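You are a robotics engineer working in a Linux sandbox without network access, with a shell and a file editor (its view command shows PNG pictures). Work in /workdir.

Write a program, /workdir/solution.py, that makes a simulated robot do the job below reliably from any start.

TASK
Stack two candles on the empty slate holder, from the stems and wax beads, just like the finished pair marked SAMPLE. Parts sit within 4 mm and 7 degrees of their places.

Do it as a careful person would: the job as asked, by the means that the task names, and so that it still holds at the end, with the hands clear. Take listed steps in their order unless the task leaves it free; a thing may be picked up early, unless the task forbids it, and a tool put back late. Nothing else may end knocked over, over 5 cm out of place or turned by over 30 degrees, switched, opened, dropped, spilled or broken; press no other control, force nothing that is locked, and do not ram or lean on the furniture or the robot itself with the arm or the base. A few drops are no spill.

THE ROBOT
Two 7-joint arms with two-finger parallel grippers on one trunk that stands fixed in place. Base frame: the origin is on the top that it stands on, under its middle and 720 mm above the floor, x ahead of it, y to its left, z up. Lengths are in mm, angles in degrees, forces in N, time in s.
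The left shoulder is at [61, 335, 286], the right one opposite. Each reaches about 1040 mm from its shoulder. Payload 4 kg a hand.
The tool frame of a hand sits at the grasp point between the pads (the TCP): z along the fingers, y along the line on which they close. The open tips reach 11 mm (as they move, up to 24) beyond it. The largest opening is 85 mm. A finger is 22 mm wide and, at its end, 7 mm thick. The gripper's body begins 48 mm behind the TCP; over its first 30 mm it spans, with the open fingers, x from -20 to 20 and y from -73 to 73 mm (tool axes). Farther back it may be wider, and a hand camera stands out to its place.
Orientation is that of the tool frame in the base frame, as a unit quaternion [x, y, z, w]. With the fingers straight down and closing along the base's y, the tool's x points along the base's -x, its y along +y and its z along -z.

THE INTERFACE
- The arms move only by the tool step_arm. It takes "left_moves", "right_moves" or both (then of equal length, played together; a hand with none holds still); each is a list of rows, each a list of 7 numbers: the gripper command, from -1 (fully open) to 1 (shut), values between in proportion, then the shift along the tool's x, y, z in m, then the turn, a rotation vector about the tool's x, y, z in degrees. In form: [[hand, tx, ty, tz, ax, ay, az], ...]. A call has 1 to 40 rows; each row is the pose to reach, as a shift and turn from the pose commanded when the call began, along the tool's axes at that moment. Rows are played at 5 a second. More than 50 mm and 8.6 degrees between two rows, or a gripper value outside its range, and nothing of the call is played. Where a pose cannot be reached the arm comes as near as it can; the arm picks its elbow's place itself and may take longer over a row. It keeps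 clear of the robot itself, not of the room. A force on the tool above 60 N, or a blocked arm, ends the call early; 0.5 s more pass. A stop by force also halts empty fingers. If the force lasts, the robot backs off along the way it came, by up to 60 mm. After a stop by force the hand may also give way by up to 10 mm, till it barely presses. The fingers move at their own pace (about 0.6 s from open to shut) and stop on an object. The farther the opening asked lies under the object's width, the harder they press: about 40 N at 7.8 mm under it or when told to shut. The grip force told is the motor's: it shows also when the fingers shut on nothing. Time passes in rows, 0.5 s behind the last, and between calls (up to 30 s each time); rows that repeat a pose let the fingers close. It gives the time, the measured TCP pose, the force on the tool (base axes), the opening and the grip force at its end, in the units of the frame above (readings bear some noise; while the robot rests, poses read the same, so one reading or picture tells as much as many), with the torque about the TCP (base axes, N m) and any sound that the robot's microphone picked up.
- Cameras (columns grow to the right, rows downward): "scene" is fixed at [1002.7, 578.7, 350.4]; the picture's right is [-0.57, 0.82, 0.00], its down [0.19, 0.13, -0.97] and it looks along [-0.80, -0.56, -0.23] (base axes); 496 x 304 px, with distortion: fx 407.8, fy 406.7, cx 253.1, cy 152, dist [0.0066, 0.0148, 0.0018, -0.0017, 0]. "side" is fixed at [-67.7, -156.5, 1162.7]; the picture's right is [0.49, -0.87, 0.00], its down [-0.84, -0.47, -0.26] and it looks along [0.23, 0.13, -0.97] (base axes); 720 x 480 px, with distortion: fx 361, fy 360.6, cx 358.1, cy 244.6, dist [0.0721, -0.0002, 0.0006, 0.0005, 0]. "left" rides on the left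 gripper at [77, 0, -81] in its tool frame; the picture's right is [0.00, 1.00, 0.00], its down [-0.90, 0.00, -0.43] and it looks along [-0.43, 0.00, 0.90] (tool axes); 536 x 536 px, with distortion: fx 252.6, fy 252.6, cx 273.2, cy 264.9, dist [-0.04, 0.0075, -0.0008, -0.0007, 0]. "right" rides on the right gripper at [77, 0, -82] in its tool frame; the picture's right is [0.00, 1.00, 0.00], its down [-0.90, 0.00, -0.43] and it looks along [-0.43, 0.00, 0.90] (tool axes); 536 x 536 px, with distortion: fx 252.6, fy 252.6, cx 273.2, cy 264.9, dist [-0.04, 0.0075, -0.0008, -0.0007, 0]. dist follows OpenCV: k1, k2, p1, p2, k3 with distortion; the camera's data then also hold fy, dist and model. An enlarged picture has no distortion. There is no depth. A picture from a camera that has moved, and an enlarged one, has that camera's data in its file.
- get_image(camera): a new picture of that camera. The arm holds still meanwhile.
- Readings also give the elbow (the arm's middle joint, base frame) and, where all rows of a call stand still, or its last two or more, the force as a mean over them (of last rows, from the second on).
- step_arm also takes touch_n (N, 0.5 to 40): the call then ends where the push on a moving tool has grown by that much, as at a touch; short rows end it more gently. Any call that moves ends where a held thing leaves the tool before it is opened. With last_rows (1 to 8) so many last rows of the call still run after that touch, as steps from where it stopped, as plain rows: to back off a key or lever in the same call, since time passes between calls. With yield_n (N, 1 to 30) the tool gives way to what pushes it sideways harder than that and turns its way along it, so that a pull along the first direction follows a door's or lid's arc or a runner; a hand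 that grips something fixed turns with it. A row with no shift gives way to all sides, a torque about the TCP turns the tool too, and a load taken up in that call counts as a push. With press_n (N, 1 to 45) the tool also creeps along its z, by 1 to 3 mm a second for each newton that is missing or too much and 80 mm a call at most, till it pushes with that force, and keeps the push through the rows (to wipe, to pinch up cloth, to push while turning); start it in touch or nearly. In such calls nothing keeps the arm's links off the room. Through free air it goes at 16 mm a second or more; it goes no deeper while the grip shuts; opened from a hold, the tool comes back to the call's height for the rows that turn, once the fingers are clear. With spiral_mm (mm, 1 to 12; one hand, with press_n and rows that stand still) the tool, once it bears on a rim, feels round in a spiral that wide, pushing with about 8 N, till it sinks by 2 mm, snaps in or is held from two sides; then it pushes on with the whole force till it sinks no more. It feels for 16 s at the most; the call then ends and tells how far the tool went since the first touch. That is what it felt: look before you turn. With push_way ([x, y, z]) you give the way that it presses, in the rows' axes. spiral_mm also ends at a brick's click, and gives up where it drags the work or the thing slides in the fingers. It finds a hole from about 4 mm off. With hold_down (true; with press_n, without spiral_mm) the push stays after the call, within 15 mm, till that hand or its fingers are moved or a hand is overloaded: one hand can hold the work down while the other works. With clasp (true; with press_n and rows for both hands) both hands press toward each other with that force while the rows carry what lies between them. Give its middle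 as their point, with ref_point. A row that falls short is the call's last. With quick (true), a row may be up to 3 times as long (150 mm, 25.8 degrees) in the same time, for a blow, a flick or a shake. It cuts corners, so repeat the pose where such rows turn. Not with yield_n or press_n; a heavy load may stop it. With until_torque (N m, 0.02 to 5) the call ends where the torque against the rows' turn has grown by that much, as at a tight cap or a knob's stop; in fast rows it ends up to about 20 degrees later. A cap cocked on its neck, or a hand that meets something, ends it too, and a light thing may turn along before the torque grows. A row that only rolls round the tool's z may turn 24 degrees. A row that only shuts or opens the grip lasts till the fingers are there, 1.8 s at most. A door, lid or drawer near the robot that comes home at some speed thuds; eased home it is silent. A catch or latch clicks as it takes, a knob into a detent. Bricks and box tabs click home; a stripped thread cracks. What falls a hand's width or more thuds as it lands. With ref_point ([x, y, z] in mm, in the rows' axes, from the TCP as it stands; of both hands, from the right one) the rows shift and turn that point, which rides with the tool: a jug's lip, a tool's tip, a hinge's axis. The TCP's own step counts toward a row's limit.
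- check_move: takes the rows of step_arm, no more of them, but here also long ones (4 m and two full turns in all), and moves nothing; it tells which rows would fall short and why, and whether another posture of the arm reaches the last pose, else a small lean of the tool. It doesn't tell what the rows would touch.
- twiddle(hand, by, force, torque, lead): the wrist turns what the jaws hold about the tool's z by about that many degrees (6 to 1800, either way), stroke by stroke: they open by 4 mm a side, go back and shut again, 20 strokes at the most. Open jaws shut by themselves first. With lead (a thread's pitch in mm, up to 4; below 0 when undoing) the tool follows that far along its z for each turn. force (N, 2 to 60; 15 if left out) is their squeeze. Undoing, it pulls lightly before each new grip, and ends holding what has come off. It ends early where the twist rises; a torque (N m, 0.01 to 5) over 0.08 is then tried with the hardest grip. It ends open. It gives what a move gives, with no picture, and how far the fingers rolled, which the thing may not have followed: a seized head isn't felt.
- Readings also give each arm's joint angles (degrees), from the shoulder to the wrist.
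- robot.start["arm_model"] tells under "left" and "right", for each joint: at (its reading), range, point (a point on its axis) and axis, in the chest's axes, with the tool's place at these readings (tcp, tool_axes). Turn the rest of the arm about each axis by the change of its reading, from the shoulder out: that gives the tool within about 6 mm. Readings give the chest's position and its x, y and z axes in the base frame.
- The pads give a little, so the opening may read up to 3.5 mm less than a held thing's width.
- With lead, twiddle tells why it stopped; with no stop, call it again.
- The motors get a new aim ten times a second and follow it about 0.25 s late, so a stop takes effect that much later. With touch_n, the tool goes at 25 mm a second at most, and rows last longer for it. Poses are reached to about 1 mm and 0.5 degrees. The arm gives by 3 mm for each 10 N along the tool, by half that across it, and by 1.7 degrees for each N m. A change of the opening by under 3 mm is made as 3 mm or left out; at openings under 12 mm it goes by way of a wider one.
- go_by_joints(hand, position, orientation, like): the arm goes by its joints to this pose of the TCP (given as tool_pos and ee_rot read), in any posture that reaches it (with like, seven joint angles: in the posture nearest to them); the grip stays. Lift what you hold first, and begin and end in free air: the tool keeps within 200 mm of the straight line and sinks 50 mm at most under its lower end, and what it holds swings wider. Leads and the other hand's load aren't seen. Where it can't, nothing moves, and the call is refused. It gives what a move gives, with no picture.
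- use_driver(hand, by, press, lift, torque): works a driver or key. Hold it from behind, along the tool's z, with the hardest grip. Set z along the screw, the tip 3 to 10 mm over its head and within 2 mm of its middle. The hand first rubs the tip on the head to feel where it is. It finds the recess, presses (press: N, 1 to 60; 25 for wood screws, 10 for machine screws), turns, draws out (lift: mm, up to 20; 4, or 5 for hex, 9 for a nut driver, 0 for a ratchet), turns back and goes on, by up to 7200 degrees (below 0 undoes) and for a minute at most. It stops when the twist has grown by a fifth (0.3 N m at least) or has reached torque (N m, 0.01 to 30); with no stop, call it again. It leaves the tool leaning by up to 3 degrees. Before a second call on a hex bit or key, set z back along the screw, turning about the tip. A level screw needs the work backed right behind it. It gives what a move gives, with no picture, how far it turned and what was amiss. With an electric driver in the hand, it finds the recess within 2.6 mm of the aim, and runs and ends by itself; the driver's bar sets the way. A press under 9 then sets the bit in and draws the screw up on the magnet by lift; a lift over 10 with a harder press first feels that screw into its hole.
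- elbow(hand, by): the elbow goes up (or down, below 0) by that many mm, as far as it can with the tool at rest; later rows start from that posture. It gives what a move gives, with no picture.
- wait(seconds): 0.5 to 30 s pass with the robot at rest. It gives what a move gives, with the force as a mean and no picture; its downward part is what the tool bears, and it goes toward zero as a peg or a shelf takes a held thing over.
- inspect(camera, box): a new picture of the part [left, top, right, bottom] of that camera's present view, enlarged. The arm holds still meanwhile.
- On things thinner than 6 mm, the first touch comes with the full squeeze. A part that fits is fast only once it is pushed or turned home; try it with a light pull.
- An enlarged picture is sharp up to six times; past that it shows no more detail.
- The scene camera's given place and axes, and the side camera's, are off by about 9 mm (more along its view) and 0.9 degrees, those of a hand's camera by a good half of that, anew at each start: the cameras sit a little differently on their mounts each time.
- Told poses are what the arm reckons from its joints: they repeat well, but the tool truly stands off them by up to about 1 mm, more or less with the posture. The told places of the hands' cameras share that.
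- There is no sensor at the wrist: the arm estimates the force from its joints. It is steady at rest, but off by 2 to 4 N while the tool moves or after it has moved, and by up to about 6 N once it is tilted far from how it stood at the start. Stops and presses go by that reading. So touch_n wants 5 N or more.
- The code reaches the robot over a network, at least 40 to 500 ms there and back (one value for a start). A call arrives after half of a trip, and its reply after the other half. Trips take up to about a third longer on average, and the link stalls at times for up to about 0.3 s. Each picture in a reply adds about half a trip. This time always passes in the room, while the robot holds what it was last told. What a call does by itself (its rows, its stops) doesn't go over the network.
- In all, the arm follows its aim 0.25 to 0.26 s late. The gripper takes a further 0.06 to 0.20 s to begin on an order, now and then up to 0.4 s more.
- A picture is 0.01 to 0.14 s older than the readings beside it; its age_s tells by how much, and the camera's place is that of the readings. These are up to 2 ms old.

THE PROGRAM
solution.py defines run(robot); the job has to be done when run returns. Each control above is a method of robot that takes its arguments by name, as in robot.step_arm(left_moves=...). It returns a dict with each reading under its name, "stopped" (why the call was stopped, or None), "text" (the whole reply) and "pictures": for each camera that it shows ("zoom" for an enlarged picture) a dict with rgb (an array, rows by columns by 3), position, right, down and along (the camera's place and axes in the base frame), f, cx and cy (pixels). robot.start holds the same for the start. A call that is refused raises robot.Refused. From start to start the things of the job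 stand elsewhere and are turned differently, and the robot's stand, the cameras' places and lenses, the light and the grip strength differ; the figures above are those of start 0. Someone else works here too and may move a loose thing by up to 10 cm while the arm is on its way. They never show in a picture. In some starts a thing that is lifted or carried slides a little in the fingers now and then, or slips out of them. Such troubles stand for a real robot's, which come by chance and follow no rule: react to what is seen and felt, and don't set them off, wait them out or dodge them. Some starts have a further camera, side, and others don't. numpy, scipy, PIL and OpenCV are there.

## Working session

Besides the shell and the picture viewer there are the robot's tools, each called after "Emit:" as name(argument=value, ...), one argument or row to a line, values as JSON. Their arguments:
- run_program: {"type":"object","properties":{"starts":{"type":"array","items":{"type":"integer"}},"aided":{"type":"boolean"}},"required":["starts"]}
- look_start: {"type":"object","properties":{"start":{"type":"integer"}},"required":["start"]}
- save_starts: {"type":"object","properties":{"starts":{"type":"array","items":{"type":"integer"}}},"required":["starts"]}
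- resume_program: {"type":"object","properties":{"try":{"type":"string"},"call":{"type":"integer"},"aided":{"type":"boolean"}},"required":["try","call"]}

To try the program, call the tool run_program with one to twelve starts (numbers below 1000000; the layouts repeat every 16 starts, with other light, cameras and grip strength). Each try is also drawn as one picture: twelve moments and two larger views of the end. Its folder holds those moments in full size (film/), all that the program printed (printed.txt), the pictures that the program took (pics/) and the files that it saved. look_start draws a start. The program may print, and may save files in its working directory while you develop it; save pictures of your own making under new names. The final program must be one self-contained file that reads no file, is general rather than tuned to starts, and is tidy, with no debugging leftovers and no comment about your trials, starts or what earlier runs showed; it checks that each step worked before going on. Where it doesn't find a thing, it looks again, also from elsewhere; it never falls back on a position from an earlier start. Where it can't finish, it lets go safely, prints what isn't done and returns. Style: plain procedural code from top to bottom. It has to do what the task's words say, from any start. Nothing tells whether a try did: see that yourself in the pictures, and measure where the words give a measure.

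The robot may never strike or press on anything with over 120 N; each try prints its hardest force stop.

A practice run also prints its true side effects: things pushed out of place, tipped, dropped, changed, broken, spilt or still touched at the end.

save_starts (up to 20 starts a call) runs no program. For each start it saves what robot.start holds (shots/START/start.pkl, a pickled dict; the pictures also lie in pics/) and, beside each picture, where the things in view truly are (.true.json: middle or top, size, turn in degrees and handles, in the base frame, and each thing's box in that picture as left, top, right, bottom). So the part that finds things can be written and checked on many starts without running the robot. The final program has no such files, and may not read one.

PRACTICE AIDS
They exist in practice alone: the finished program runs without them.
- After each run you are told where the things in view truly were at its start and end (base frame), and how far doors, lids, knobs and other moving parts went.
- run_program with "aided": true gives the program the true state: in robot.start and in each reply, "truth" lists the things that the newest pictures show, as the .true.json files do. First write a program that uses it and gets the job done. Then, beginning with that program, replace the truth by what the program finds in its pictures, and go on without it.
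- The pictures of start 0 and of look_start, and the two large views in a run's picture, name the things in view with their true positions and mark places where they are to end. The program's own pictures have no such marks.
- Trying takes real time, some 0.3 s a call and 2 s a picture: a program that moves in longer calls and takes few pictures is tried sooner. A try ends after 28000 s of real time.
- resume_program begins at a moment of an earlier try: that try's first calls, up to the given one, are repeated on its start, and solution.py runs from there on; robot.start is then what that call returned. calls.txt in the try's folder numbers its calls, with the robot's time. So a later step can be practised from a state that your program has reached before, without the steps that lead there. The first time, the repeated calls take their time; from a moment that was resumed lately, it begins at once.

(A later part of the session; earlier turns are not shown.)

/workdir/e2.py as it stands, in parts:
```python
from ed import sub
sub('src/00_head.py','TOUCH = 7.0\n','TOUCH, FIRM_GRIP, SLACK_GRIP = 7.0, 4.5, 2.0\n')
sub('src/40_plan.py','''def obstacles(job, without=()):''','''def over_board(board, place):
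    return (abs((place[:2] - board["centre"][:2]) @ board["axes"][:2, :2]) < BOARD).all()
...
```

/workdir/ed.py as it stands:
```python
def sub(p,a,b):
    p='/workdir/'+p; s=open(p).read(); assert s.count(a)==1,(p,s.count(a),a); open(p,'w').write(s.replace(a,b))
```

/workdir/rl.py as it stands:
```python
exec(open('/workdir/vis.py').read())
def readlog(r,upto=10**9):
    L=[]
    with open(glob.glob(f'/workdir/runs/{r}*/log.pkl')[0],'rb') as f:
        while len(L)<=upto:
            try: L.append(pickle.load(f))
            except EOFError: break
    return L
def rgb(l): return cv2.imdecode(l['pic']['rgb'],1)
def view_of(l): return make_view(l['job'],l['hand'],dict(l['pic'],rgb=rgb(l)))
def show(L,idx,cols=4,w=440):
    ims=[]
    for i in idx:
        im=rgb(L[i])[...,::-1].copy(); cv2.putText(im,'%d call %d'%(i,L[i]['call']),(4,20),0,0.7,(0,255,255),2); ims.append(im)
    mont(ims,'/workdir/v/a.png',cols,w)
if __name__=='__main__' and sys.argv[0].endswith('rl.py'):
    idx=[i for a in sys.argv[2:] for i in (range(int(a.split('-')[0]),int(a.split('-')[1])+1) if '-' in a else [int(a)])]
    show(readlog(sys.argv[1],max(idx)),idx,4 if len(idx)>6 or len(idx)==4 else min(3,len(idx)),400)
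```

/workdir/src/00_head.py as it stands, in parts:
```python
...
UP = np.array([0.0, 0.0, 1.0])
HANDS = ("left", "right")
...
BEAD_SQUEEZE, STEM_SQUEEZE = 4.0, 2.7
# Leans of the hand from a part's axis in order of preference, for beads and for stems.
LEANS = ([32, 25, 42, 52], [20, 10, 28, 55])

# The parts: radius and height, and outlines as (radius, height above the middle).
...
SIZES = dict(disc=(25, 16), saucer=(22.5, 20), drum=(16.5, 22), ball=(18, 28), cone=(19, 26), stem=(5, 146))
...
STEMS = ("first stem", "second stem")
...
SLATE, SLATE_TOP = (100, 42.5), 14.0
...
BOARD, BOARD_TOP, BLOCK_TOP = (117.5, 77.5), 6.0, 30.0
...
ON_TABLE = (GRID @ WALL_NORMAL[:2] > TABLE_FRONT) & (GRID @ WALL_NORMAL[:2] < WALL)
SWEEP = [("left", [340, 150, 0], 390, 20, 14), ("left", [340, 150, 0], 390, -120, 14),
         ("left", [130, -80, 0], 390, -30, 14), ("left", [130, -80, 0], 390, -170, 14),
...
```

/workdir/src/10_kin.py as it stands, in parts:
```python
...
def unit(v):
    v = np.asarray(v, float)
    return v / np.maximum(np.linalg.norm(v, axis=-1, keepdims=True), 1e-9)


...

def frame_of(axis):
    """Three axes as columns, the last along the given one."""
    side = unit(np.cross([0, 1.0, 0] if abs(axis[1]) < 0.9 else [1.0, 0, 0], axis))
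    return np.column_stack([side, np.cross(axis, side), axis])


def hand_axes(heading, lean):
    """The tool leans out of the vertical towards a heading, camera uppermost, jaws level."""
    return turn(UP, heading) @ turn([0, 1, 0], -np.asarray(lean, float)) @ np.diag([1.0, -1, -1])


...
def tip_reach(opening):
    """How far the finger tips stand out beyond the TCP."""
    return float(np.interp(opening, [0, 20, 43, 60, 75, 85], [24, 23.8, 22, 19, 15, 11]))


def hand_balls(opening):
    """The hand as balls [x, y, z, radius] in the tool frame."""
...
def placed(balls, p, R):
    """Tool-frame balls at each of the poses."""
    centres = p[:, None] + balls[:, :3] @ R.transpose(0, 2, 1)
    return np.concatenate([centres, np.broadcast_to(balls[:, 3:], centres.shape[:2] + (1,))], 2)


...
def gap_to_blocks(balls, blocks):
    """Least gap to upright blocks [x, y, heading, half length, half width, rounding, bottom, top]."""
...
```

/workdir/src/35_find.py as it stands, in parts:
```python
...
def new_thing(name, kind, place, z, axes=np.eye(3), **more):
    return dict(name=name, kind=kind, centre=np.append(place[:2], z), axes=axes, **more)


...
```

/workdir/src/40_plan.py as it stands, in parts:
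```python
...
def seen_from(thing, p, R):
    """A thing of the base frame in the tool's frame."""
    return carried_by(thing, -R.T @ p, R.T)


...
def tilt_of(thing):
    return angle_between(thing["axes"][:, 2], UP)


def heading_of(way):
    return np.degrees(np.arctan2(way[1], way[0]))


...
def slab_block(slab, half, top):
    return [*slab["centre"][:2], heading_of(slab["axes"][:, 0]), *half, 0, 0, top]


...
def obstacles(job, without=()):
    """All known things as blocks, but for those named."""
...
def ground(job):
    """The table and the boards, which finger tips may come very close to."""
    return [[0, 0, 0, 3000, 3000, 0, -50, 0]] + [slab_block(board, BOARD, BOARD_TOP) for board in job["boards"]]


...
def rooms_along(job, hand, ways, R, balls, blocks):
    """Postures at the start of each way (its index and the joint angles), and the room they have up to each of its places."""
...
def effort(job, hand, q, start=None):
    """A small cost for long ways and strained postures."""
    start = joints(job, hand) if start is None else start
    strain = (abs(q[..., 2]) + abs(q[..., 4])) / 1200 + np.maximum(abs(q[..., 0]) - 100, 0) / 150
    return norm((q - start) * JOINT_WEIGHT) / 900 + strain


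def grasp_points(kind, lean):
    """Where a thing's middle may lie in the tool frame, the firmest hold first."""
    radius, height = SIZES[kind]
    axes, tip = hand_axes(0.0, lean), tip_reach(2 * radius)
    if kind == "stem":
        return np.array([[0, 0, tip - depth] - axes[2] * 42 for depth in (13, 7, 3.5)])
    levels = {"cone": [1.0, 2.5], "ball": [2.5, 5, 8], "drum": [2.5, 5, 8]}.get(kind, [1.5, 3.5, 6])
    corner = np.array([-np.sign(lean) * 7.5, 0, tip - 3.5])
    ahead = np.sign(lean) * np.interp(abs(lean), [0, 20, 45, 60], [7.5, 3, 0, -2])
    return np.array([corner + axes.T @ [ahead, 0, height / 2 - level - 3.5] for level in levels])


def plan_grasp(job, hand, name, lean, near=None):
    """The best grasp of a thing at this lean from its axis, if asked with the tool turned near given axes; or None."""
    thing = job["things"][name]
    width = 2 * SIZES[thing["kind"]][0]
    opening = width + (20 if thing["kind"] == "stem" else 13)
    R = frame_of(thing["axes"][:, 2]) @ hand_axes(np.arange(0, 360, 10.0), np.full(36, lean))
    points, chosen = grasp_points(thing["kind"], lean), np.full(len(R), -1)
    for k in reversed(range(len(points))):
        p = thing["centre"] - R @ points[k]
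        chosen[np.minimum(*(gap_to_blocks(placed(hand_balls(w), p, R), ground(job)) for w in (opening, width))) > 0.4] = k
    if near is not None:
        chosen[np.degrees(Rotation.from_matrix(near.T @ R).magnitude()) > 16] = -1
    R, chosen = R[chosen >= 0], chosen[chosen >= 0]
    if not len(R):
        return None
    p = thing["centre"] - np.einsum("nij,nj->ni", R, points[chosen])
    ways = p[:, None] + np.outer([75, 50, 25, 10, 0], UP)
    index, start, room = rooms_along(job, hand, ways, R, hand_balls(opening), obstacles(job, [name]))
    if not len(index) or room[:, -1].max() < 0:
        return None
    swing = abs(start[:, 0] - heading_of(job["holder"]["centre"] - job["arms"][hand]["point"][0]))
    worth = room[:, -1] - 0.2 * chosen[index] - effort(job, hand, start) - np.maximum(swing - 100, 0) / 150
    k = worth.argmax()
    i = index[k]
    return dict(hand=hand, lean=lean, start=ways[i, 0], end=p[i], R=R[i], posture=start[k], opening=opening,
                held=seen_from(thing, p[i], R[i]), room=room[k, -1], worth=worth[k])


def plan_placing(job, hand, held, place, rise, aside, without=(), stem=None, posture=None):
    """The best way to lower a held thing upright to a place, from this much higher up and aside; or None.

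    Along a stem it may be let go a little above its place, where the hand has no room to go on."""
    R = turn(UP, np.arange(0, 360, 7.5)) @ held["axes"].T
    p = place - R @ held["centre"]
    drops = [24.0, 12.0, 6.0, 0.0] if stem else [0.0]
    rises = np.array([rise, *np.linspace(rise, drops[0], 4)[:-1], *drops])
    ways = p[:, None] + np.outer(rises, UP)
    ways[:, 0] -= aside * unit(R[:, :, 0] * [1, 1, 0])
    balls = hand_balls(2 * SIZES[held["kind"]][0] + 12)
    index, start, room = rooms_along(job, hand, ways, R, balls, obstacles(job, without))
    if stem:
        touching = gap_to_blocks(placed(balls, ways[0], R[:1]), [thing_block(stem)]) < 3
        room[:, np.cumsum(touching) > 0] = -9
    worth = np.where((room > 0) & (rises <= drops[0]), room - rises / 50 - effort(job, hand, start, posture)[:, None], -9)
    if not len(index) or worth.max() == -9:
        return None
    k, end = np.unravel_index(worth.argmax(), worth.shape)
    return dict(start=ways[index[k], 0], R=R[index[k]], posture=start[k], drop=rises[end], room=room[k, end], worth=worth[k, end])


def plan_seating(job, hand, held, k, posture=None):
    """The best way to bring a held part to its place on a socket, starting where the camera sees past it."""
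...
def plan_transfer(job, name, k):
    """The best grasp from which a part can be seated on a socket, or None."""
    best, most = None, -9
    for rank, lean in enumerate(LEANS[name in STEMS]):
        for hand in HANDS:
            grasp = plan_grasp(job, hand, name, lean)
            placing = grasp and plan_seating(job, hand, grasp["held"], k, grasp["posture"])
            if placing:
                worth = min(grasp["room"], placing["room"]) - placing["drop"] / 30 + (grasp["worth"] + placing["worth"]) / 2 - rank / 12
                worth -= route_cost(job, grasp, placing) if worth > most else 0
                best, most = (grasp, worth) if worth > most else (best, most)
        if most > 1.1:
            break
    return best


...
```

Emit:
run_program(
  starts=[4,7,8,9],
  aided=true,
)

```text
start 4: the program ran to its end; ended at 1022 s after 399 calls; force stops 0; side effects: none; picture: runs/025_start4/film.png
truly, at the start (base frame, mm): slate holder middle [184.0, -42.0, 17.0], turned 46.0 degrees; wax stem middle [-109.0, -233.0, 79.0], turned 135.0 degrees; wax stem middle [368.0, 248.0, 79.0], turned 133.0 degrees; blue wax bead middle [476.0, 237.0, 8.0], turned 23.0 degrees; pink wax bead middle [-13.0, -229.0, 20.0], turned 178.0 degrees; yellow wax bead middle [33.0, -97.0, 16.0], turned 141.0 degrees; green wax bead middle [278.0, 279.0, 11.0], turned 68.0 degrees; red wax bead middle [-72.0, -318.0, 19.0], turned 118.0 degrees; purple wax bead middle [94.0, -211.0, 14.0], turned 129.0 degrees; orange wax bead middle [210.0, 147.0, 17.0], turned -100.0 degrees; white wax bead middle [319.0, 31.0, 13.0], turned -65.0 degrees; teal wax bead middle [-190.0, -205.0, 14.0], turned -34.0 degrees; brown wax bead middle [406.0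, 289.0, 15.0], turned -32.0 degrees; right bead board middle [337.0, 161.0, 15.0], turned 43.0 degrees
truly, at the end (base frame, mm): slate holder middle [184.0, -42.0, 17.0], turned 46.0 degrees; wax stem middle [-33.0, -160.0, 11.0], turned -51.0 degrees; wax stem middle [372.0, 54.0, 9.0], turned -133.0 degrees; blue wax bead middle [460.0, 146.0, 11.0], turned 14.0 degrees; pink wax bead middle [-26.0, -233.0, 20.0], turned -174.0 degrees; yellow wax bead middle [8.0, -97.0, 16.0], turned -173.0 degrees; green wax bead middle [296.0, 196.0, 17.0], turned 61.0 degrees; red wax bead middle [-60.0, -245.0, 19.0], turned 78.0 degrees; purple wax bead middle [121.0, -205.0, 10.0], turned 144.0 degrees; orange wax bead middle [180.0, 100.0, 11.0], turned 129.0 degrees; white wax bead middle [272.0, -30.0, 18.0], turned -74.0 degrees; teal wax bead middle [-160.0, -77.0, 14.0], turned 14.0 degrees; brown wax bead middle [404.0, 211.0, 19.0], turned -35.0 degrees
first stem from [ -60. -214.    0.] at [ -20. -176.   11.] tilt 90 yaw 132.0 pic 13
second stem from [250.   1.   0.] at [372.  54.   9.] tilt 94 yaw -133.0 pic 22
brown from [369.  85.   0.] at [404. 211.  19.] tilt 0 yaw -35.0 pic 31
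orange from [200. -58.   0.] at [180. 100.  11.] tilt 180 yaw 129.0 pic 34
purple from [ 169. -206.    0.] at [ 121. -204.   10.] tilt 0 yaw 140.0 pic 43
pink from [ -44. -177.    0.] at [ -26. -232.   20.] tilt 0 yaw -174.0 pic 46
white from [202. -80.   0.] at [272. -30.  18.] tilt 32 yaw -74.0 pic 49
blue from [373.  47.   0.] at [460. 146.  11.] tilt 9 yaw 14.0 pic 58
green from [294. 110.   0.] at [296. 196.  17.] tilt 0 yaw 61.0 pic 67
yellow from [ 23. -93.   0.] at [  8. -96.  16.] tilt 0 yaw -173.0 pic 70
red from [   3. -161.    0.] at [ -60. -245.   19.] tilt 0 yaw 78.0 pic 73
teal from [  8. -96.   0.] at [-160.  -77.   14.] tilt 0 yaw 14.0 pic 76

start 7: the program ran to its end; ended at 895 s after 364 calls; force stops 0; side effects: stack stem on the floor; picture: runs/025_start7/film.png
truly, at the start (base frame, mm): slate holder middle [129.0, -143.0, 17.0], turned 46.0 degrees; wax stem middle [-180.0, -304.0, 79.0], turned 135.0 degrees; wax stem middle [293.0, 170.0, 79.0], turned 134.0 degrees; blue wax bead middle [382.0, 224.0, 8.0], turned 59.0 degrees; pink wax bead middle [-83.0, -341.0, 20.0], turned 75.0 degrees; yellow wax bead middle [-67.0, -158.0, 16.0], turned -52.0 degrees; green wax bead middle [138.0, 79.0, 15.0], turned 111.0 degrees; red wax bead middle [-199.0, -411.0, 13.0], turned -135.0 degrees; purple wax bead middle [-4.0, -247.0, 16.0], turned 135.0 degrees; orange wax bead middle [178.0, 125.0, 14.0], turned -119.0 degrees; white wax bead middle [236.0, -23.0, 14.0], turned 160.0 degrees; teal wax bead middle [-226.0, -206.0, 14.0], turned 56.0 degrees; brown wax bead middle [324.0, 52.0, 19.0], turned -89.0 degrees; right bead board middle [263.0, 83.0, 15.0], turned 44.0 degrees
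truly, at the end (base frame, mm): slate holder middle [129.0, -143.0, 17.0], turned 46.0 degrees; wax stem middle [297.0, -283.0, -706.0], turned -40.0 degrees; wax stem middle [202.0, 43.0, 11.0], turned 98.0 degrees; blue wax bead middle [344.0, 189.0, 11.0], turned 83.0 degrees; pink wax bead middle [-136.0, -271.0, 20.0], turned 23.0 degrees; yellow wax bead middle [-25.0, -144.0, 10.0], turned -64.0 degrees; green wax bead middle [127.0, -52.0, 11.0], turned 150.0 degrees; red wax bead middle [-150.0, -212.0, 18.0], turned -134.0 degrees; purple wax bead middle [-9.0, -243.0, 16.0], turned 150.0 degrees; orange wax bead middle [185.0, 19.0, 17.0], turned -85.0 degrees; white wax bead middle [308.0, -22.0, 8.0], turned 148.0 degrees; teal wax bead middle [-190.0, -200.0, 14.0], turned 34.0 degrees; brown wax bead middle [257.0, 26.0, 19.0], turned -66.0 degrees
first stem not dropped
first stem from [193. -89.   0.] at [ 297. -283. -706.] tilt 90 yaw -40.0 pic 13
second stem from [190. -88.   0.] at [201.  43.  11.] tilt 90 yaw 97.0 pic 16
red from [-151. -260.    0.] at [-154. -260.   20.] tilt 121 yaw 81.0 pic 25
brown from [187. -23.   0.] at [255.  27.  19.] tilt 0 yaw -67.0 pic 34
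teal from [-128. -241.    0.] at [-190. -200.   14.] tilt 0 yaw 34.0 pic 37
pink from [ -74. -198.    0.] at [-136. -271.   20.] tilt 180 yaw 23.0 pic 40
purple from [ -12. -245.    0.] at [  -9. -243.   16.] tilt 0 yaw 150.0 pic 49
yellow from [   7. -146.    0.] at [ -25. -144.   10.] tilt 0 yaw -64.0 pic 52
orange from [ 138. -146.    0.] at [184.  21.  17.] tilt 0 yaw -85.0 pic 55
green from [ 122. -132.    0.] at [127. -52.  11.] tilt 0 yaw 150.0 pic 58
white from [323. -13.   0.] at [308. -22.   8.] tilt 0 yaw 148.0 pic 61
blue from [227.  62.   0.] at [344. 189.  11.] tilt 10 yaw 83.0 pic 64

start 8: the program ran to its end; ended at 1131 s after 432 calls; force stops 0; side effects: none; picture: runs/025_start8/film.png
truly, at the start (base frame, mm): slate holder middle [190.0, -47.0, 17.0], turned -145.0 degrees; wax stem middle [-109.0, -233.0, 79.0], turned 135.0 degrees; wax stem middle [375.0, 250.0, 79.0], turned 135.0 degrees; blue wax bead middle [543.0, 205.0, 8.0], turned -134.0 degrees; pink wax bead middle [-5.0, -207.0, 20.0], turned -130.0 degrees; yellow wax bead middle [-133.0, -279.0, 13.0], turned -122.0 degrees; green wax bead middle [192.0, 90.0, 11.0], turned -127.0 degrees; red wax bead middle [-103.0, -361.0, 13.0], turned 70.0 degrees; purple wax bead middle [73.0, -193.0, 16.0], turned -93.0 degrees; orange wax bead middle [204.0, 214.0, 11.0], turned 57.0 degrees; white wax bead middle [382.0, 140.0, 14.0], turned 179.0 degrees; teal wax bead middle [-81.0, -201.0, 20.0], turned -152.0 degrees; brown wax bead middle [414.0, 273.0, 17.0], turned -53.0 degrees; right bead board middle [346.0, 163.0, 15.0], turned 45.0 degrees
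truly, at the end (base frame, mm): 
first stem from [264. -11.   0.] at [307. 229.  11.] tilt 90 yaw 49.0 pic 16
second stem from [ -66. -257.    0.] at [-152. -257.   21.] tilt 106 yaw -155.0 pic 25
yellow gone [ -90.3 -392.7    0. ]
green gone [197.6 -60.2   0. ]
brown gone [373.5  68.1   0. ]
blue gone [339.6 105.9   0. ]
purple gone [ 131.  -185.2    0. ]
orange gone [186.9 -46.3   0. ]
white gone [202.2 -72.4   0. ]
pink gone [ 132.2 -109.6    0. ]
red gone [ -54.8 -199.9    0. ]
teal gone [  12.8 -166.2    0. ]

start 9: the program ran to its end; ended at 1230 s after 411 calls; force stops 0; side effects: none; picture: runs/025_start9/film.png
truly, at the start (base frame, mm): slate holder middle [166.0, -84.0, 17.0], turned -67.0 degrees; wax stem middle [-109.0, -233.0, 79.0], turned 135.0 degrees; wax stem middle [344.0, 209.0, 79.0], turned 144.0 degrees; blue wax bead middle [415.0, 191.0, 14.0], turned -71.0 degrees; pink wax bead middle [-68.0, -375.0, 14.0], turned 90.0 degrees; yellow wax bead middle [-25.0, -109.0, 16.0], turned -147.0 degrees; green wax bead middle [249.0, 238.0, 11.0], turned 7.0 degrees; red wax bead middle [-9.0, -234.0, 19.0], turned 112.0 degrees; purple wax bead middle [66.0, -177.0, 16.0], turned 135.0 degrees; orange wax bead middle [181.0, 174.0, 11.0], turned 165.0 degrees; white wax bead middle [328.0, 43.0, 14.0], turned -126.0 degrees; teal wax bead middle [-176.0, -199.0, 14.0], turned 112.0 degrees; brown wax bead middle [271.0, 90.0, 19.0], turned -105.0 degrees; right bead board middle [329.0, 118.0, 15.0], turned 54.0 degrees
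truly, at the end (base frame, mm): slate holder middle [166.0, -84.0, 17.0], turned -67.0 degrees; wax stem middle [-109.0, -366.0, 5.0], turned -84.0 degrees; wax stem middle [285.0, 40.0, 11.0], turned -50.0 degrees; blue wax bead middle [302.0, 2.0, 14.0], turned -18.0 degrees; pink wax bead middle [-66.0, -383.0, 14.0], turned 75.0 degrees; yellow wax bead middle [65.0, -88.0, 10.0], turned -98.0 degrees; green wax bead middle [248.0, 174.0, 11.0], turned -6.0 degrees; red wax bead middle [1.0, -173.0, 19.0], turned 107.0 degrees; purple wax bead middle [78.0, -163.0, 16.0], turned 112.0 degrees; orange wax bead middle [218.0, 48.0, 15.0], turned -178.0 degrees; white wax bead middle [332.0, 42.0, 14.0], turned -125.0 degrees; teal wax bead middle [-99.0, -136.0, 18.0], turned 43.0 degrees; brown wax bead middle [266.0, -51.0, 13.0], turned -103.0 degrees
first stem from [291.  76.   0.] at [283.  41.  11.] tilt 90 yaw -46.0 pic 13
second stem from [ -15. -213.    0.] at [-112. -361.    5.] tilt 90 yaw -81.0 pic 22
brown from [ 242. -103.    0.] at [266. -51.  13.] tilt 0 yaw -103.0 pic 31
purple from [  80. -122.    0.] at [  77. -162.   16.] tilt 0 yaw 112.0 pic 34
teal from [ 72. -55.   0.] at [ -99. -136.   18.] tilt 90 yaw 43.0 pic 37
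yellow from [149. -64.   0.] at [ 65. -88.  10.] tilt 0 yaw -98.0 pic 46
blue from [ 243. -117.    0.] at [302.   2.  14.] tilt 0 yaw -18.0 pic 49
orange from [232. -97.   0.] at [218.  48.  15.] tilt 19 yaw -178.0 pic 52
pink not picked
white not picked
red from [  -5. -136.    0.] at [   1. -173.   19.] tilt 0 yaw 107.0 pic 69
green from [156. -85.   0.] at [248. 174.  11.] tilt 0 yaw -6.0 pic 72
```

View /workdir/runs/025_start8/film.png

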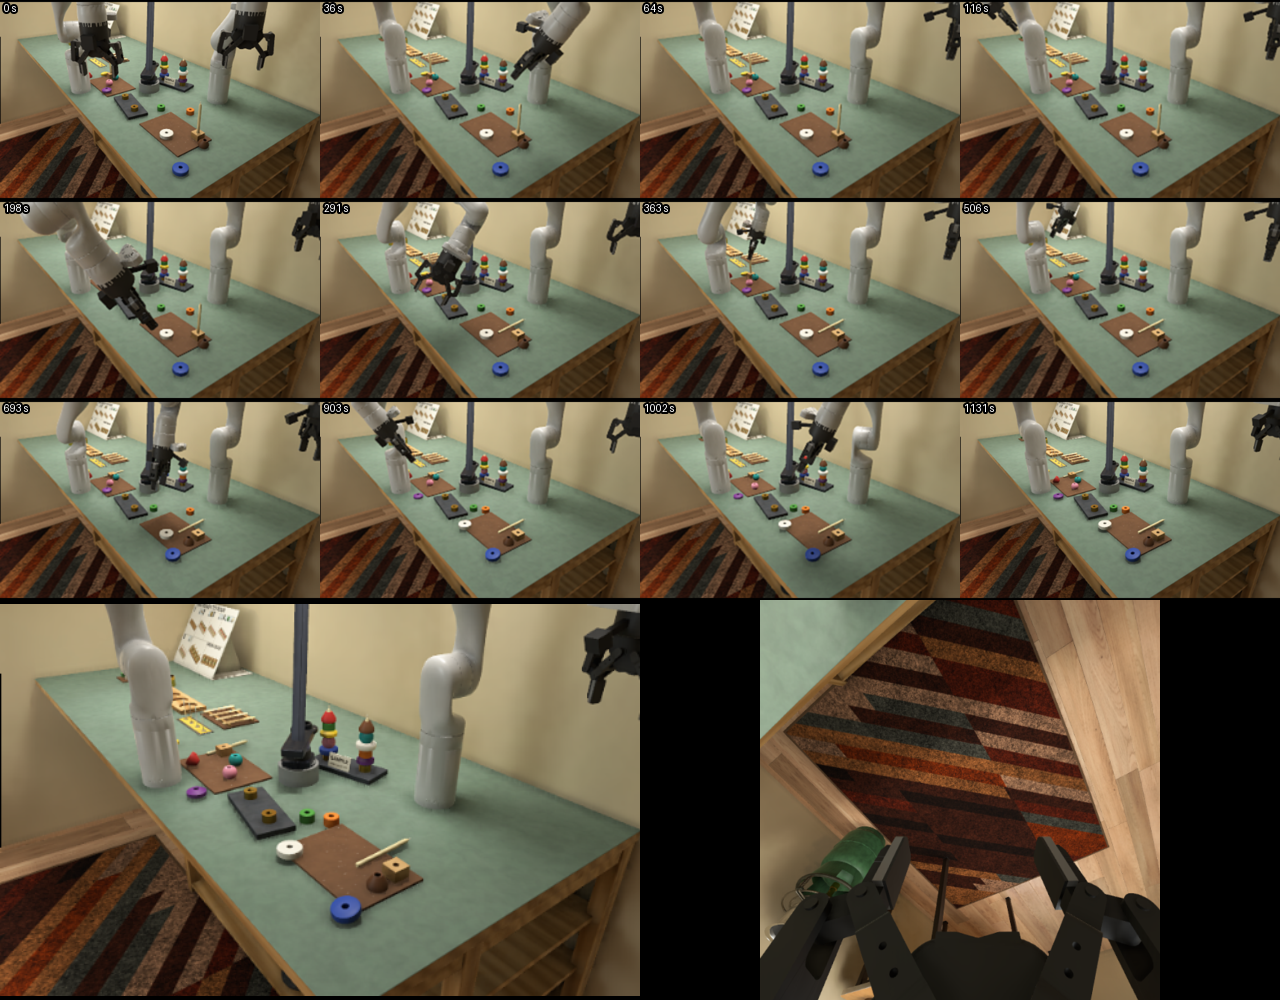

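```bash
cd /workdir && cut -c1-200 runs/025_start8/trace.txt | head -30; echo; grep -n "pink\|white" runs/025_start9/trace.txt | cut -c1-200; grep -h held runs/025_start*/trace.txt | awk '{print $3,$5,$7}' | tr '\n' ';'
```

```text
[65|16|237] first stem left 20 room 1.00 measured <[376.1, 250.9, 79.4] t0.3 err[1.1, 0.9, 0.4] t0 1.00/0.84/0.92/1.00>
[67|16|242]    down [0.3, -0.6, -0.5] None
[69|16|246]    held 9.2 force 23.7 asked 7.3
[71|16|250] ! dropped on purpose first stem [363.6, 138.2, 195.7]
[72|16|252] ! lost first stem [263.7, -11.2, 180.8] None
[110|25|356] second stem right 20 room 1.00 measured <[-110.9, -231.4, 78.8] t0.1 err[-1.9, 1.6, -0.2] t0 1.00/0.89/0.81/1.00>
[112|25|362]    down [0.0, 0.7, 0.1] None
[114|25|366]    held 9.2 force 23.1 asked 7.3
[116|25|370] ! dropped on purpose second stem [-48.3, -258.5, 216.8]
[117|25|373] ! lost second stem [-65.7, -256.9, 221.5] None
[156|34|453] yellow right 42 room 0.03 measured <[-132.9, -279.7, 12.9] t14.3 err[0.1, -0.7, -0.1] t14 1.00/0.92/1.00/0.99>
[158|34|458]    down [-0.3, 0.2, 0.2] None
[160|34|462]    held 45.2 force 16.4 asked 41.0
[162|34|467] ! dropped on purpose yellow [-96.7, -390.0, 151.0]
[163|34|469] ! lost yellow [-90.3, -392.7, 159.3] None
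[188|39|521] green left 32 room 1.00 measured <[192.9, 89.7, 11.1] t0.2 1.00/1.00/1.00/1.00>
[190|39|527]    down [0.4, -0.1, 0.1] None
[192|39|531]    held 32.8 force 16.5 asked 29.0
[194|39|534] ! dropped on purpose green [204.6, 37.5, 128.2]
[195|39|536] ! lost green [197.6, -60.2, 202.2] None
[216|44|592] brown left 32 room 1.00 measured <[415.1, 272.9, 16.9] t14.9 1.00/0.93/0.78/0.86>
[218|44|598]    down [0.1, -0.0, -0.4] None
[220|44|602]    held 37.6 force 15.8 asked 34.0
[222|44|605] ! dropped on purpose brown [418.9, 192.5, 119.7]
[223|44|607] ! lost brown [373.5, 68.1, 147.1] None
[245|49|669] blue right 32 room 1.00 measured <[543.7, 204.9, 8.3] t0.8 1.00/1.00/0.92/1.00>
[247|49|674]    down [-0.2, -0.4, -0.1] None
[249|49|679]    held 49.6 force 16.7 asked 46.0
[251|49|683] ! dropped on purpose blue [433.5, 164.3, 104.0]
[252|49|686] ! lost blue [339.6, 105.9, 123.0] None

41:[325|61|997] pink right 32 room 1.00 measured <[-69.3, -375.3, 14.0] t0.1 err[-1.3, -0.3, 0.0] t0 1.00/1.00/0.93/1.00>
44:[334|63|1022] pink right 32 room 1.00 measured <[-68.6, -379.5, 14.0] t0.1 err[-1.6, -0.5, 0.0] t0 1.00/1.00/0.95/1.00>
47:[350|65|1066] white left 32 room 1.00 measured <[329.3, 44.4, 14.0] t0.1 err[0.3, 0.4, 0.0] t0 1.00/1.00/1.00/1.00>
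50:[357|67|1080] white left 32 room 1.00 measured <[329.2, 44.6, 14.0] t0.1 err[0.2, 0.6, 0.0] t0 1.00/1.00/1.00/1.00>
10.1 7.1 7.3;10.1 6.6 7.3;37.4 19.4 34.0;32.5 19.2 29.0;44.1 18.6 41.0;35.3 17.7 32.0;49.7 19.4 46.0;50.0 19.3 46.0;32.5 19.1 29.0;44.8 19.3 41.0;37.4 19.1 34.0;34.6 18.9 32.0;9.6 20.1 7.3;9.6 20.3 7.3;36.8 18.7 34.0;37.9 18.5 34.0;35.2 17.5 32.0;35.2 17.0 32.0;44.9 19.0 41.0;44.9 18.7 41.0;32.4 18.8 29.0;32.9 18.4 29.0;49.2 19.5 46.0;49.2 19.5 46.0;9.2 23.7 7.3;9.2 23.1 7.3;45.2 16.4 41.0;32.8 16.5 29.0;37.6 15.8 34.0;49.6 16.7 46.0;44.4 16.6 41.0;32.0 17.3 29.0;50.0 16.9 46.0;35.2 20.4 32.0;38.0 16.9 34.0;35.2 20.1 32.0;9.6 24.2 7.3;9.6 23.3 7.3;37.7 18.7 34.0;43.5 18.7 41.0;34.8 17.2 32.0;44.7 18.6 41.0;49.9 18.9 46.0;32.8 18.2 29.0;48.7 0.1 49.0;49.3 0.1 49.0;63.2 0.1 63.0;63.2 0.0 63.0;37.1 19.8 34.0;32.8 18.3 29.0;
```

```bash
cd /workdir && sed -n 41,52p runs/025_start9/trace.txt | cut -c1-260; python rl.py 025_start9 59 60 62 63 64 66
```

```text
[325|61|997] pink right 32 room 1.00 measured <[-69.3, -375.3, 14.0] t0.1 err[-1.3, -0.3, 0.0] t0 1.00/1.00/0.93/1.00>
[327|61|1004]    down [0.0, -0.2, -0.1] None
[330|61|1017]    held 48.7 force 0.1 asked 49.0
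[334|63|1022] pink right 32 room 1.00 measured <[-68.6, -379.5, 14.0] t0.1 err[-1.6, -0.5, 0.0] t0 1.00/1.00/0.95/1.00>
[336|63|1029]    down [-1.0, 0.8, 0.2] None
[339|63|1041]    held 49.3 force 0.1 asked 49.0
[350|65|1066] white left 32 room 1.00 measured <[329.3, 44.4, 14.0] t0.1 err[0.3, 0.4, 0.0] t0 1.00/1.00/1.00/1.00>
[352|65|1073]    down [-0.4, 0.4, 4.6] stopped in row 10 (left hand): the force on the tool changed by as much as was asked; the commanded pose now l
[353|65|1076]    held 63.2 force 0.1 asked 63.0
[357|67|1080] white left 32 room 1.00 measured <[329.2, 44.6, 14.0] t0.1 err[0.2, 0.6, 0.0] t0 1.00/1.00/1.00/1.00>
[359|67|1088]    down [0.9, 0.5, 0.6] None
[362|67|1099]    held 63.2 force 0.0 asked 63.0
```

View /workdir/v/a.png

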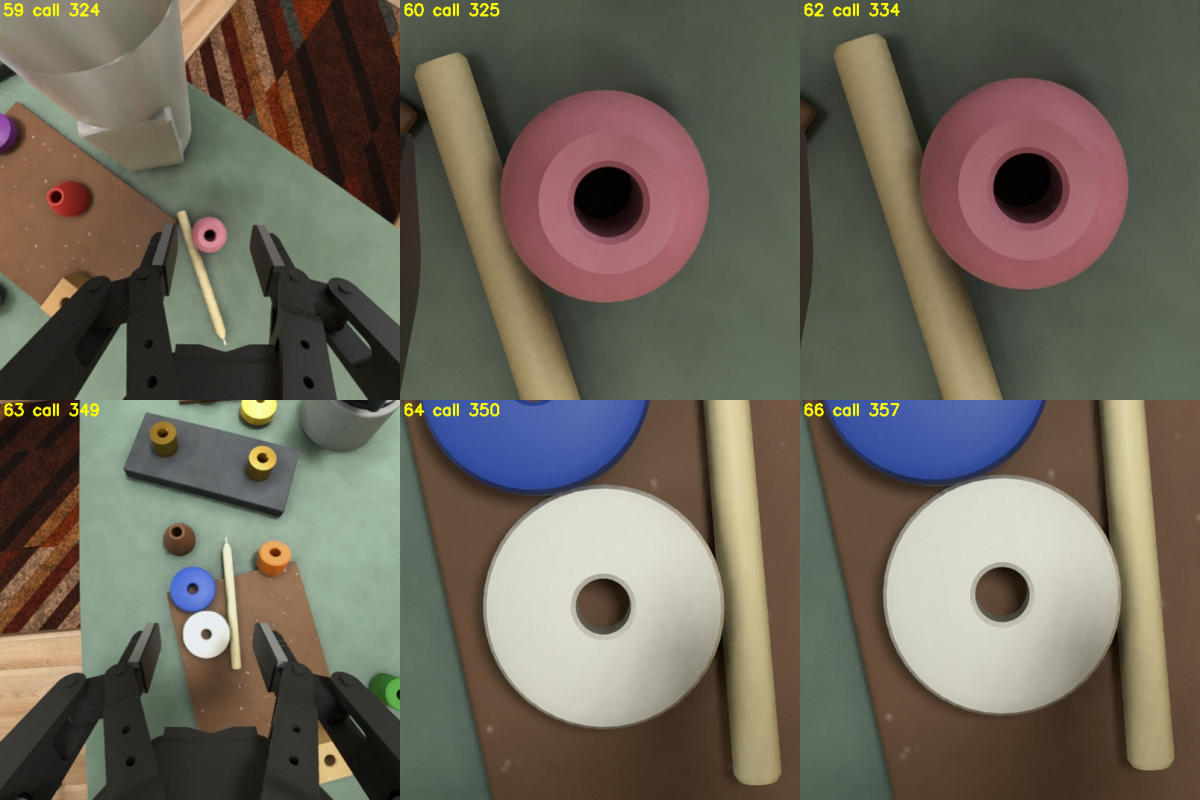

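```bash
cd /workdir && cat > e1.py <<'EOF'
from ed import sub
sub('src/00_head.py','''# Leans of the hand from a part's axis in order of preference, for beads and for stems.
LEANS = ([32, 25, 42, 52], [20, 10, 28, 55])
''','''# Leans of the hand from a part's axis in order of preference: to seat it, and to move a bead into the open.
LEANS = dict(bead=[32, 25, 42, 52], stem=[20, 10, 28, 55], lying=[55, 70, 42, -55, -70, 85, -85, 30])
CLEARING_LEANS = dict(bead=[0, 15, -15, 32, -30, 52], lying=[30, 50, 70, 88, -50, -70, -88, 115, 140, -115, -140])
''')
sub('src/00_head.py','SWEEP = [','SWEEP = [')

# ---- planning
s=open('src/40_plan.py').read()
a=s.index('def grasp_points('); b=s.index('def plan_placing(')
s=s[:a]+'''def bearing(thing):
    return "lying" if tilt_of(thing) > 35 else "stem" if thing["kind"] == "stem" else "bead"


def ways_up(thing):
    """The thing, and the same with its other end for its top where that is just as good."""
    either = thing["kind"] not in ("stem", "cone") and tilt_of(thing) > 55
    return [thing] + [dict(thing, axes=thing["axes"] * [1, -1, -1])] * int(either)


def grasp_points(thing, lean):
    """Where a thing's middle may lie in the tool frame: for each spot on it a list with the firmest hold first."""
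    kind = thing["kind"]
    radius, height = SIZES[kind]
    axes, tip = hand_axes(0.0, lean), tip_reach(2 * radius)
    corner = np.array([-np.sign(lean) * 7.5, 0, tip - 3.5])
    if kind == "stem" and bearing(thing) == "lying":
        across = np.sign(lean) * axes[0]
        return np.array([[corner * [-1, 1, 1] + across * depth - axes[2] * spot for depth in (5, 2, 0.6, -0.4, -1.4, -3.5)] for spot in (45, 25, 0)])
    if kind == "stem":
        return np.array([[[0, 0, tip - depth] - axes[2] * 42 for depth in (13, 7, 3.5)]])
    if abs(lean) > 90:
        return np.array([[[0, 0, tip - depth] + axes[2] * 8 * (kind == "cone") for depth in (11, 7, 4)]])
    levels = {"cone": [1.0, 2.5], "ball": [2.5, 5, 8], "drum": [2.5, 5, 8]}.get(kind, [1.5, 3.5, 6])
    ahead = np.sign(lean) * np.interp(abs(lean), [0, 20, 45, 60], [7.5, 3, 0, -2])
    return np.array([[corner + axes.T @ [ahead, 0, height / 2 - level - 3.5] for level in levels]])


def plan_grasp(job, hand, thing, lean, near=None):
    """The best grasp of a thing at this lean from its axis, if asked one near a given grasp; or None."""
    width = 2 * SIZES[thing["kind"]][0]
    opening = width + (20 if bearing(thing) == "stem" else 13)
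    points = grasp_points(thing, lean)
    spot, heading = (a.ravel() for a in np.meshgrid(np.arange(len(points)), np.arange(0, 360, 10.0)))
    axes = thing["axes"][:, 2]
    R = frame_of(axes, UP if bearing(thing) == "lying" else [0, 1.0, 0]) @ hand_axes(heading, np.full(len(spot), lean))
    hold = np.full(len(R), -1)
    for k in reversed(range(points.shape[1])):
        p = thing["centre"] - np.einsum("nij,nj->ni", R, points[spot, k])
        hold[np.minimum(*(gap_to_blocks(placed(hand_balls(w), p, R), ground(job)) for w in (opening, width))) > 0.4] = k
    if near is not None:
        hold[(np.degrees(Rotation.from_matrix(near["R"].T @ R).magnitude()) > 16) | (spot != near["spot"])] = -1
    R, spot, hold = R[hold >= 0], spot[hold >= 0], hold[hold >= 0]
    if not len(R):
        return None
    p = thing["centre"] - np.einsum("nij,nj->ni", R, points[spot, hold])
    ways = p[:, None] + np.outer([75, 50, 25, 10, 0], UP)
    index, start, room = rooms_along(job, hand, ways, R, hand_balls(opening), obstacles(job, [thing["name"]]))
    if not len(index) or room[:, -1].max() < 0:
        return None
    swing = abs(start[:, 0] - heading_of(job["holder"]["centre"] - job["arms"][hand]["point"][0]))
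    worth = room[:, -1] - 0.2 * (hold + spot)[index] - effort(job, hand, start) - np.maximum(swing - 100, 0) / 150
    k = worth.argmax()
    i = index[k]
    return dict(hand=hand, lean=lean, spot=spot[i], start=ways[i, 0], end=p[i], R=R[i], posture=start[k], opening=opening,
                thing=thing, held=seen_from(thing, p[i], R[i]), room=room[k, -1], worth=worth[k])


'''+s[b:]
s=s.replace('''    for rank, lean in enumerate(LEANS[name in STEMS]):
        for hand in HANDS:
            grasp = plan_grasp(job, hand, name, lean)
''','''    for rank, lean in enumerate(LEANS[bearing(job["things"][name])]):
        for grasp in [plan_grasp(job, hand, thing, lean) for hand in HANDS for thing in ways_up(job["things"][name])]:
''').replace('plan_seating(job, hand, grasp["held"], k, grasp["posture"])','plan_seating(job, grasp["hand"], grasp["held"], k, grasp["posture"])')
s=s.replace('''    """The table and the boards, which finger tips may come very close to."""
    return [[0, 0, 0, 3000, 3000, 0, -50, 0]] + [slab_block(board, BOARD, BOARD_TOP) for board in job["boards"]]''','''    """The table, the slate and the boards, which finger tips may come very close to."""
    slabs = [slab_block(job["holder"], SLATE, SLATE_TOP + 2)] + [slab_block(board, BOARD, BOARD_TOP) for board in job["boards"]]
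    return [[0, 0, 0, 3000, 3000, 0, -50, 0]] + slabs''')
open('src/40_plan.py','w').write(s)
sub('src/10_kin.py','''def frame_of(axis):
    """Three axes as columns, the last along the given one."""
    side = unit(np.cross([0, 1.0, 0] if abs(axis[1]) < 0.9 else [1.0, 0, 0], axis))
''','''def frame_of(axis):
    """Three axes as columns, the last along the given one."""
    side = unit(np.cross([0, 1.0, 0] if abs(axis[2]) > 0.82 else UP, axis))
''') if 'def frame_of' in open('src/10_kin.py').read() else sub('src/00_head.py','[0, 1.0, 0] if abs(axis[1]) < 0.9 else [1.0, 0, 0]','[0, 1.0, 0] if abs(axis[2]) > 0.82 else UP')
sub('src/40_plan.py','''    axes = thing["axes"][:, 2]
    R = frame_of(axes, UP if bearing(thing) == "lying" else [0, 1.0, 0]) @''','''    R = frame_of(thing["axes"][:, 2]) @''')
EOF
python e1.py; cat > t1.py <<'EOF'
exec(open('/workdir/feas.py').read().split("if __name__")[0])
for lean in (55,70,85,-55):
    A=hand_axes(0.,lean); print(lean,'tool axes',A.round(2).tolist())
    th=new_thing('s','stem',np.zeros(3),5,frame_of(np.array([1.,0,0])))
    P=grasp_points(th,lean)[0]
    for h in np.arange(0,360,90.):
        R=frame_of(th['axes'][:,2])@hand_axes(h,lean)
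        if R[2,2]<-0.5:
            for pt in P:
                p=th['centre']-R@pt; B=placed(hand_balls(10),p[None],R[None])[0]
                print('  ',h,p.round(1),'lowest %.1f'%(B[:,2]-B[:,3]).min(), 'tips',B[:3,[0,2]].round(1).tolist())
EOF
python t1.py
```

```text
55 tool axes [[0.57, 0.0, 0.82], [0.0, -1.0, 0.0], [0.82, 0.0, -0.57]]
   270.0 [50.6  0.  31. ] lowest 6.5 tips [[32.7, 18.6], [38.9, 14.3], [45.0, 10.0]]
   270.0 [50.6  0.  28. ] lowest 3.5 tips [[32.7, 15.6], [38.9, 11.3], [45.0, 7.0]]
   270.0 [50.6  0.  26.6] lowest 2.1 tips [[32.7, 14.2], [38.9, 9.9], [45.0, 5.6]]
   270.0 [50.6  0.  25.6] lowest 1.1 tips [[32.7, 13.2], [38.9, 8.9], [45.0, 4.6]]
   270.0 [50.6  0.  24.6] lowest 0.1 tips [[32.7, 12.2], [38.9, 7.9], [45.0, 3.6]]
   270.0 [50.6  0.  22.5] lowest -2.0 tips [[32.7, 10.1], [38.9, 5.8], [45.0, 1.5]]
70 tool axes [[0.34, 0.0, 0.94], [0.0, -1.0, 0.0], [0.94, 0.0, -0.34]]
   270.0 [44.9  0.  31.7] lowest 6.5 tips [[30.9, 15.1], [38.0, 12.6], [45.0, 10.0]]
   270.0 [44.9  0.  28.7] lowest 3.5 tips [[30.9, 12.1], [38.0, 9.6], [45.0, 7.0]]
   270.0 [44.9  0.  27.3] lowest 2.1 tips [[30.9, 10.7], [38.0, 8.2], [45.0, 5.6]]
   270.0 [44.9  0.  26.3] lowest 1.1 tips [[30.9, 9.7], [38.0, 7.2], [45.0, 4.6]]
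   270.0 [44.9  0.  25.3] lowest 0.1 tips [[30.9, 8.7], [38.0, 6.2], [45.0, 3.6]]
   270.0 [44.9  0.  23.2] lowest -2.0 tips [[30.9, 6.6], [38.0, 4.1], [45.0, 1.5]]
85 tool axes [[0.09, 0.0, 1.0], [0.0, -1.0, 0.0], [1.0, 0.0, -0.09]]
   270.0 [39.3  0.  31. ] lowest 6.5 tips [[30.1, 11.3], [37.5, 10.7], [45.0, 10.0]]
   270.0 [39.3  0.  28. ] lowest 3.5 tips [[30.1, 8.3], [37.5, 7.7], [45.0, 7.0]]
   270.0 [39.3  0.  26.6] lowest 2.1 tips [[30.1, 6.9], [37.5, 6.3], [45.0, 5.6]]
   270.0 [39.3  0.  25.6] lowest 1.1 tips [[30.1, 5.9], [37.5, 5.3], [45.0, 4.6]]
   270.0 [39.3  0.  24.6] lowest 0.1 tips [[30.1, 4.9], [37.5, 4.3], [45.0, 3.6]]
   270.0 [39.3  0.  22.5] lowest -2.0 tips [[30.1, 2.8], [37.5, 2.2], [45.0, 1.5]]
-55 tool axes [[0.57, 0.0, -0.82], [0.0, -1.0, 0.0], [-0.82, 0.0, -0.57]]
   90.0 [50.6  0.  31. ] lowest 6.5 tips [[45.0, 10.0], [38.9, 14.3], [32.7, 18.6]]
   90.0 [50.6  0.  28. ] lowest 3.5 tips [[45.0, 7.0], [38.9, 11.3], [32.7, 15.6]]
   90.0 [50.6  0.  26.6] lowest 2.1 tips [[45.0, 5.6], [38.9, 9.9], [32.7, 14.2]]
   90.0 [50.6  0.  25.6] lowest 1.1 tips [[45.0, 4.6], [38.9, 8.9], [32.7, 13.2]]
   90.0 [50.6  0.  24.6] lowest 0.1 tips [[45.0, 3.6], [38.9, 7.9], [32.7, 12.2]]
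   90.0 [50.6  0.  22.5] lowest -2.0 tips [[45.0, 1.5], [38.9, 5.8], [32.7, 10.1]]
```

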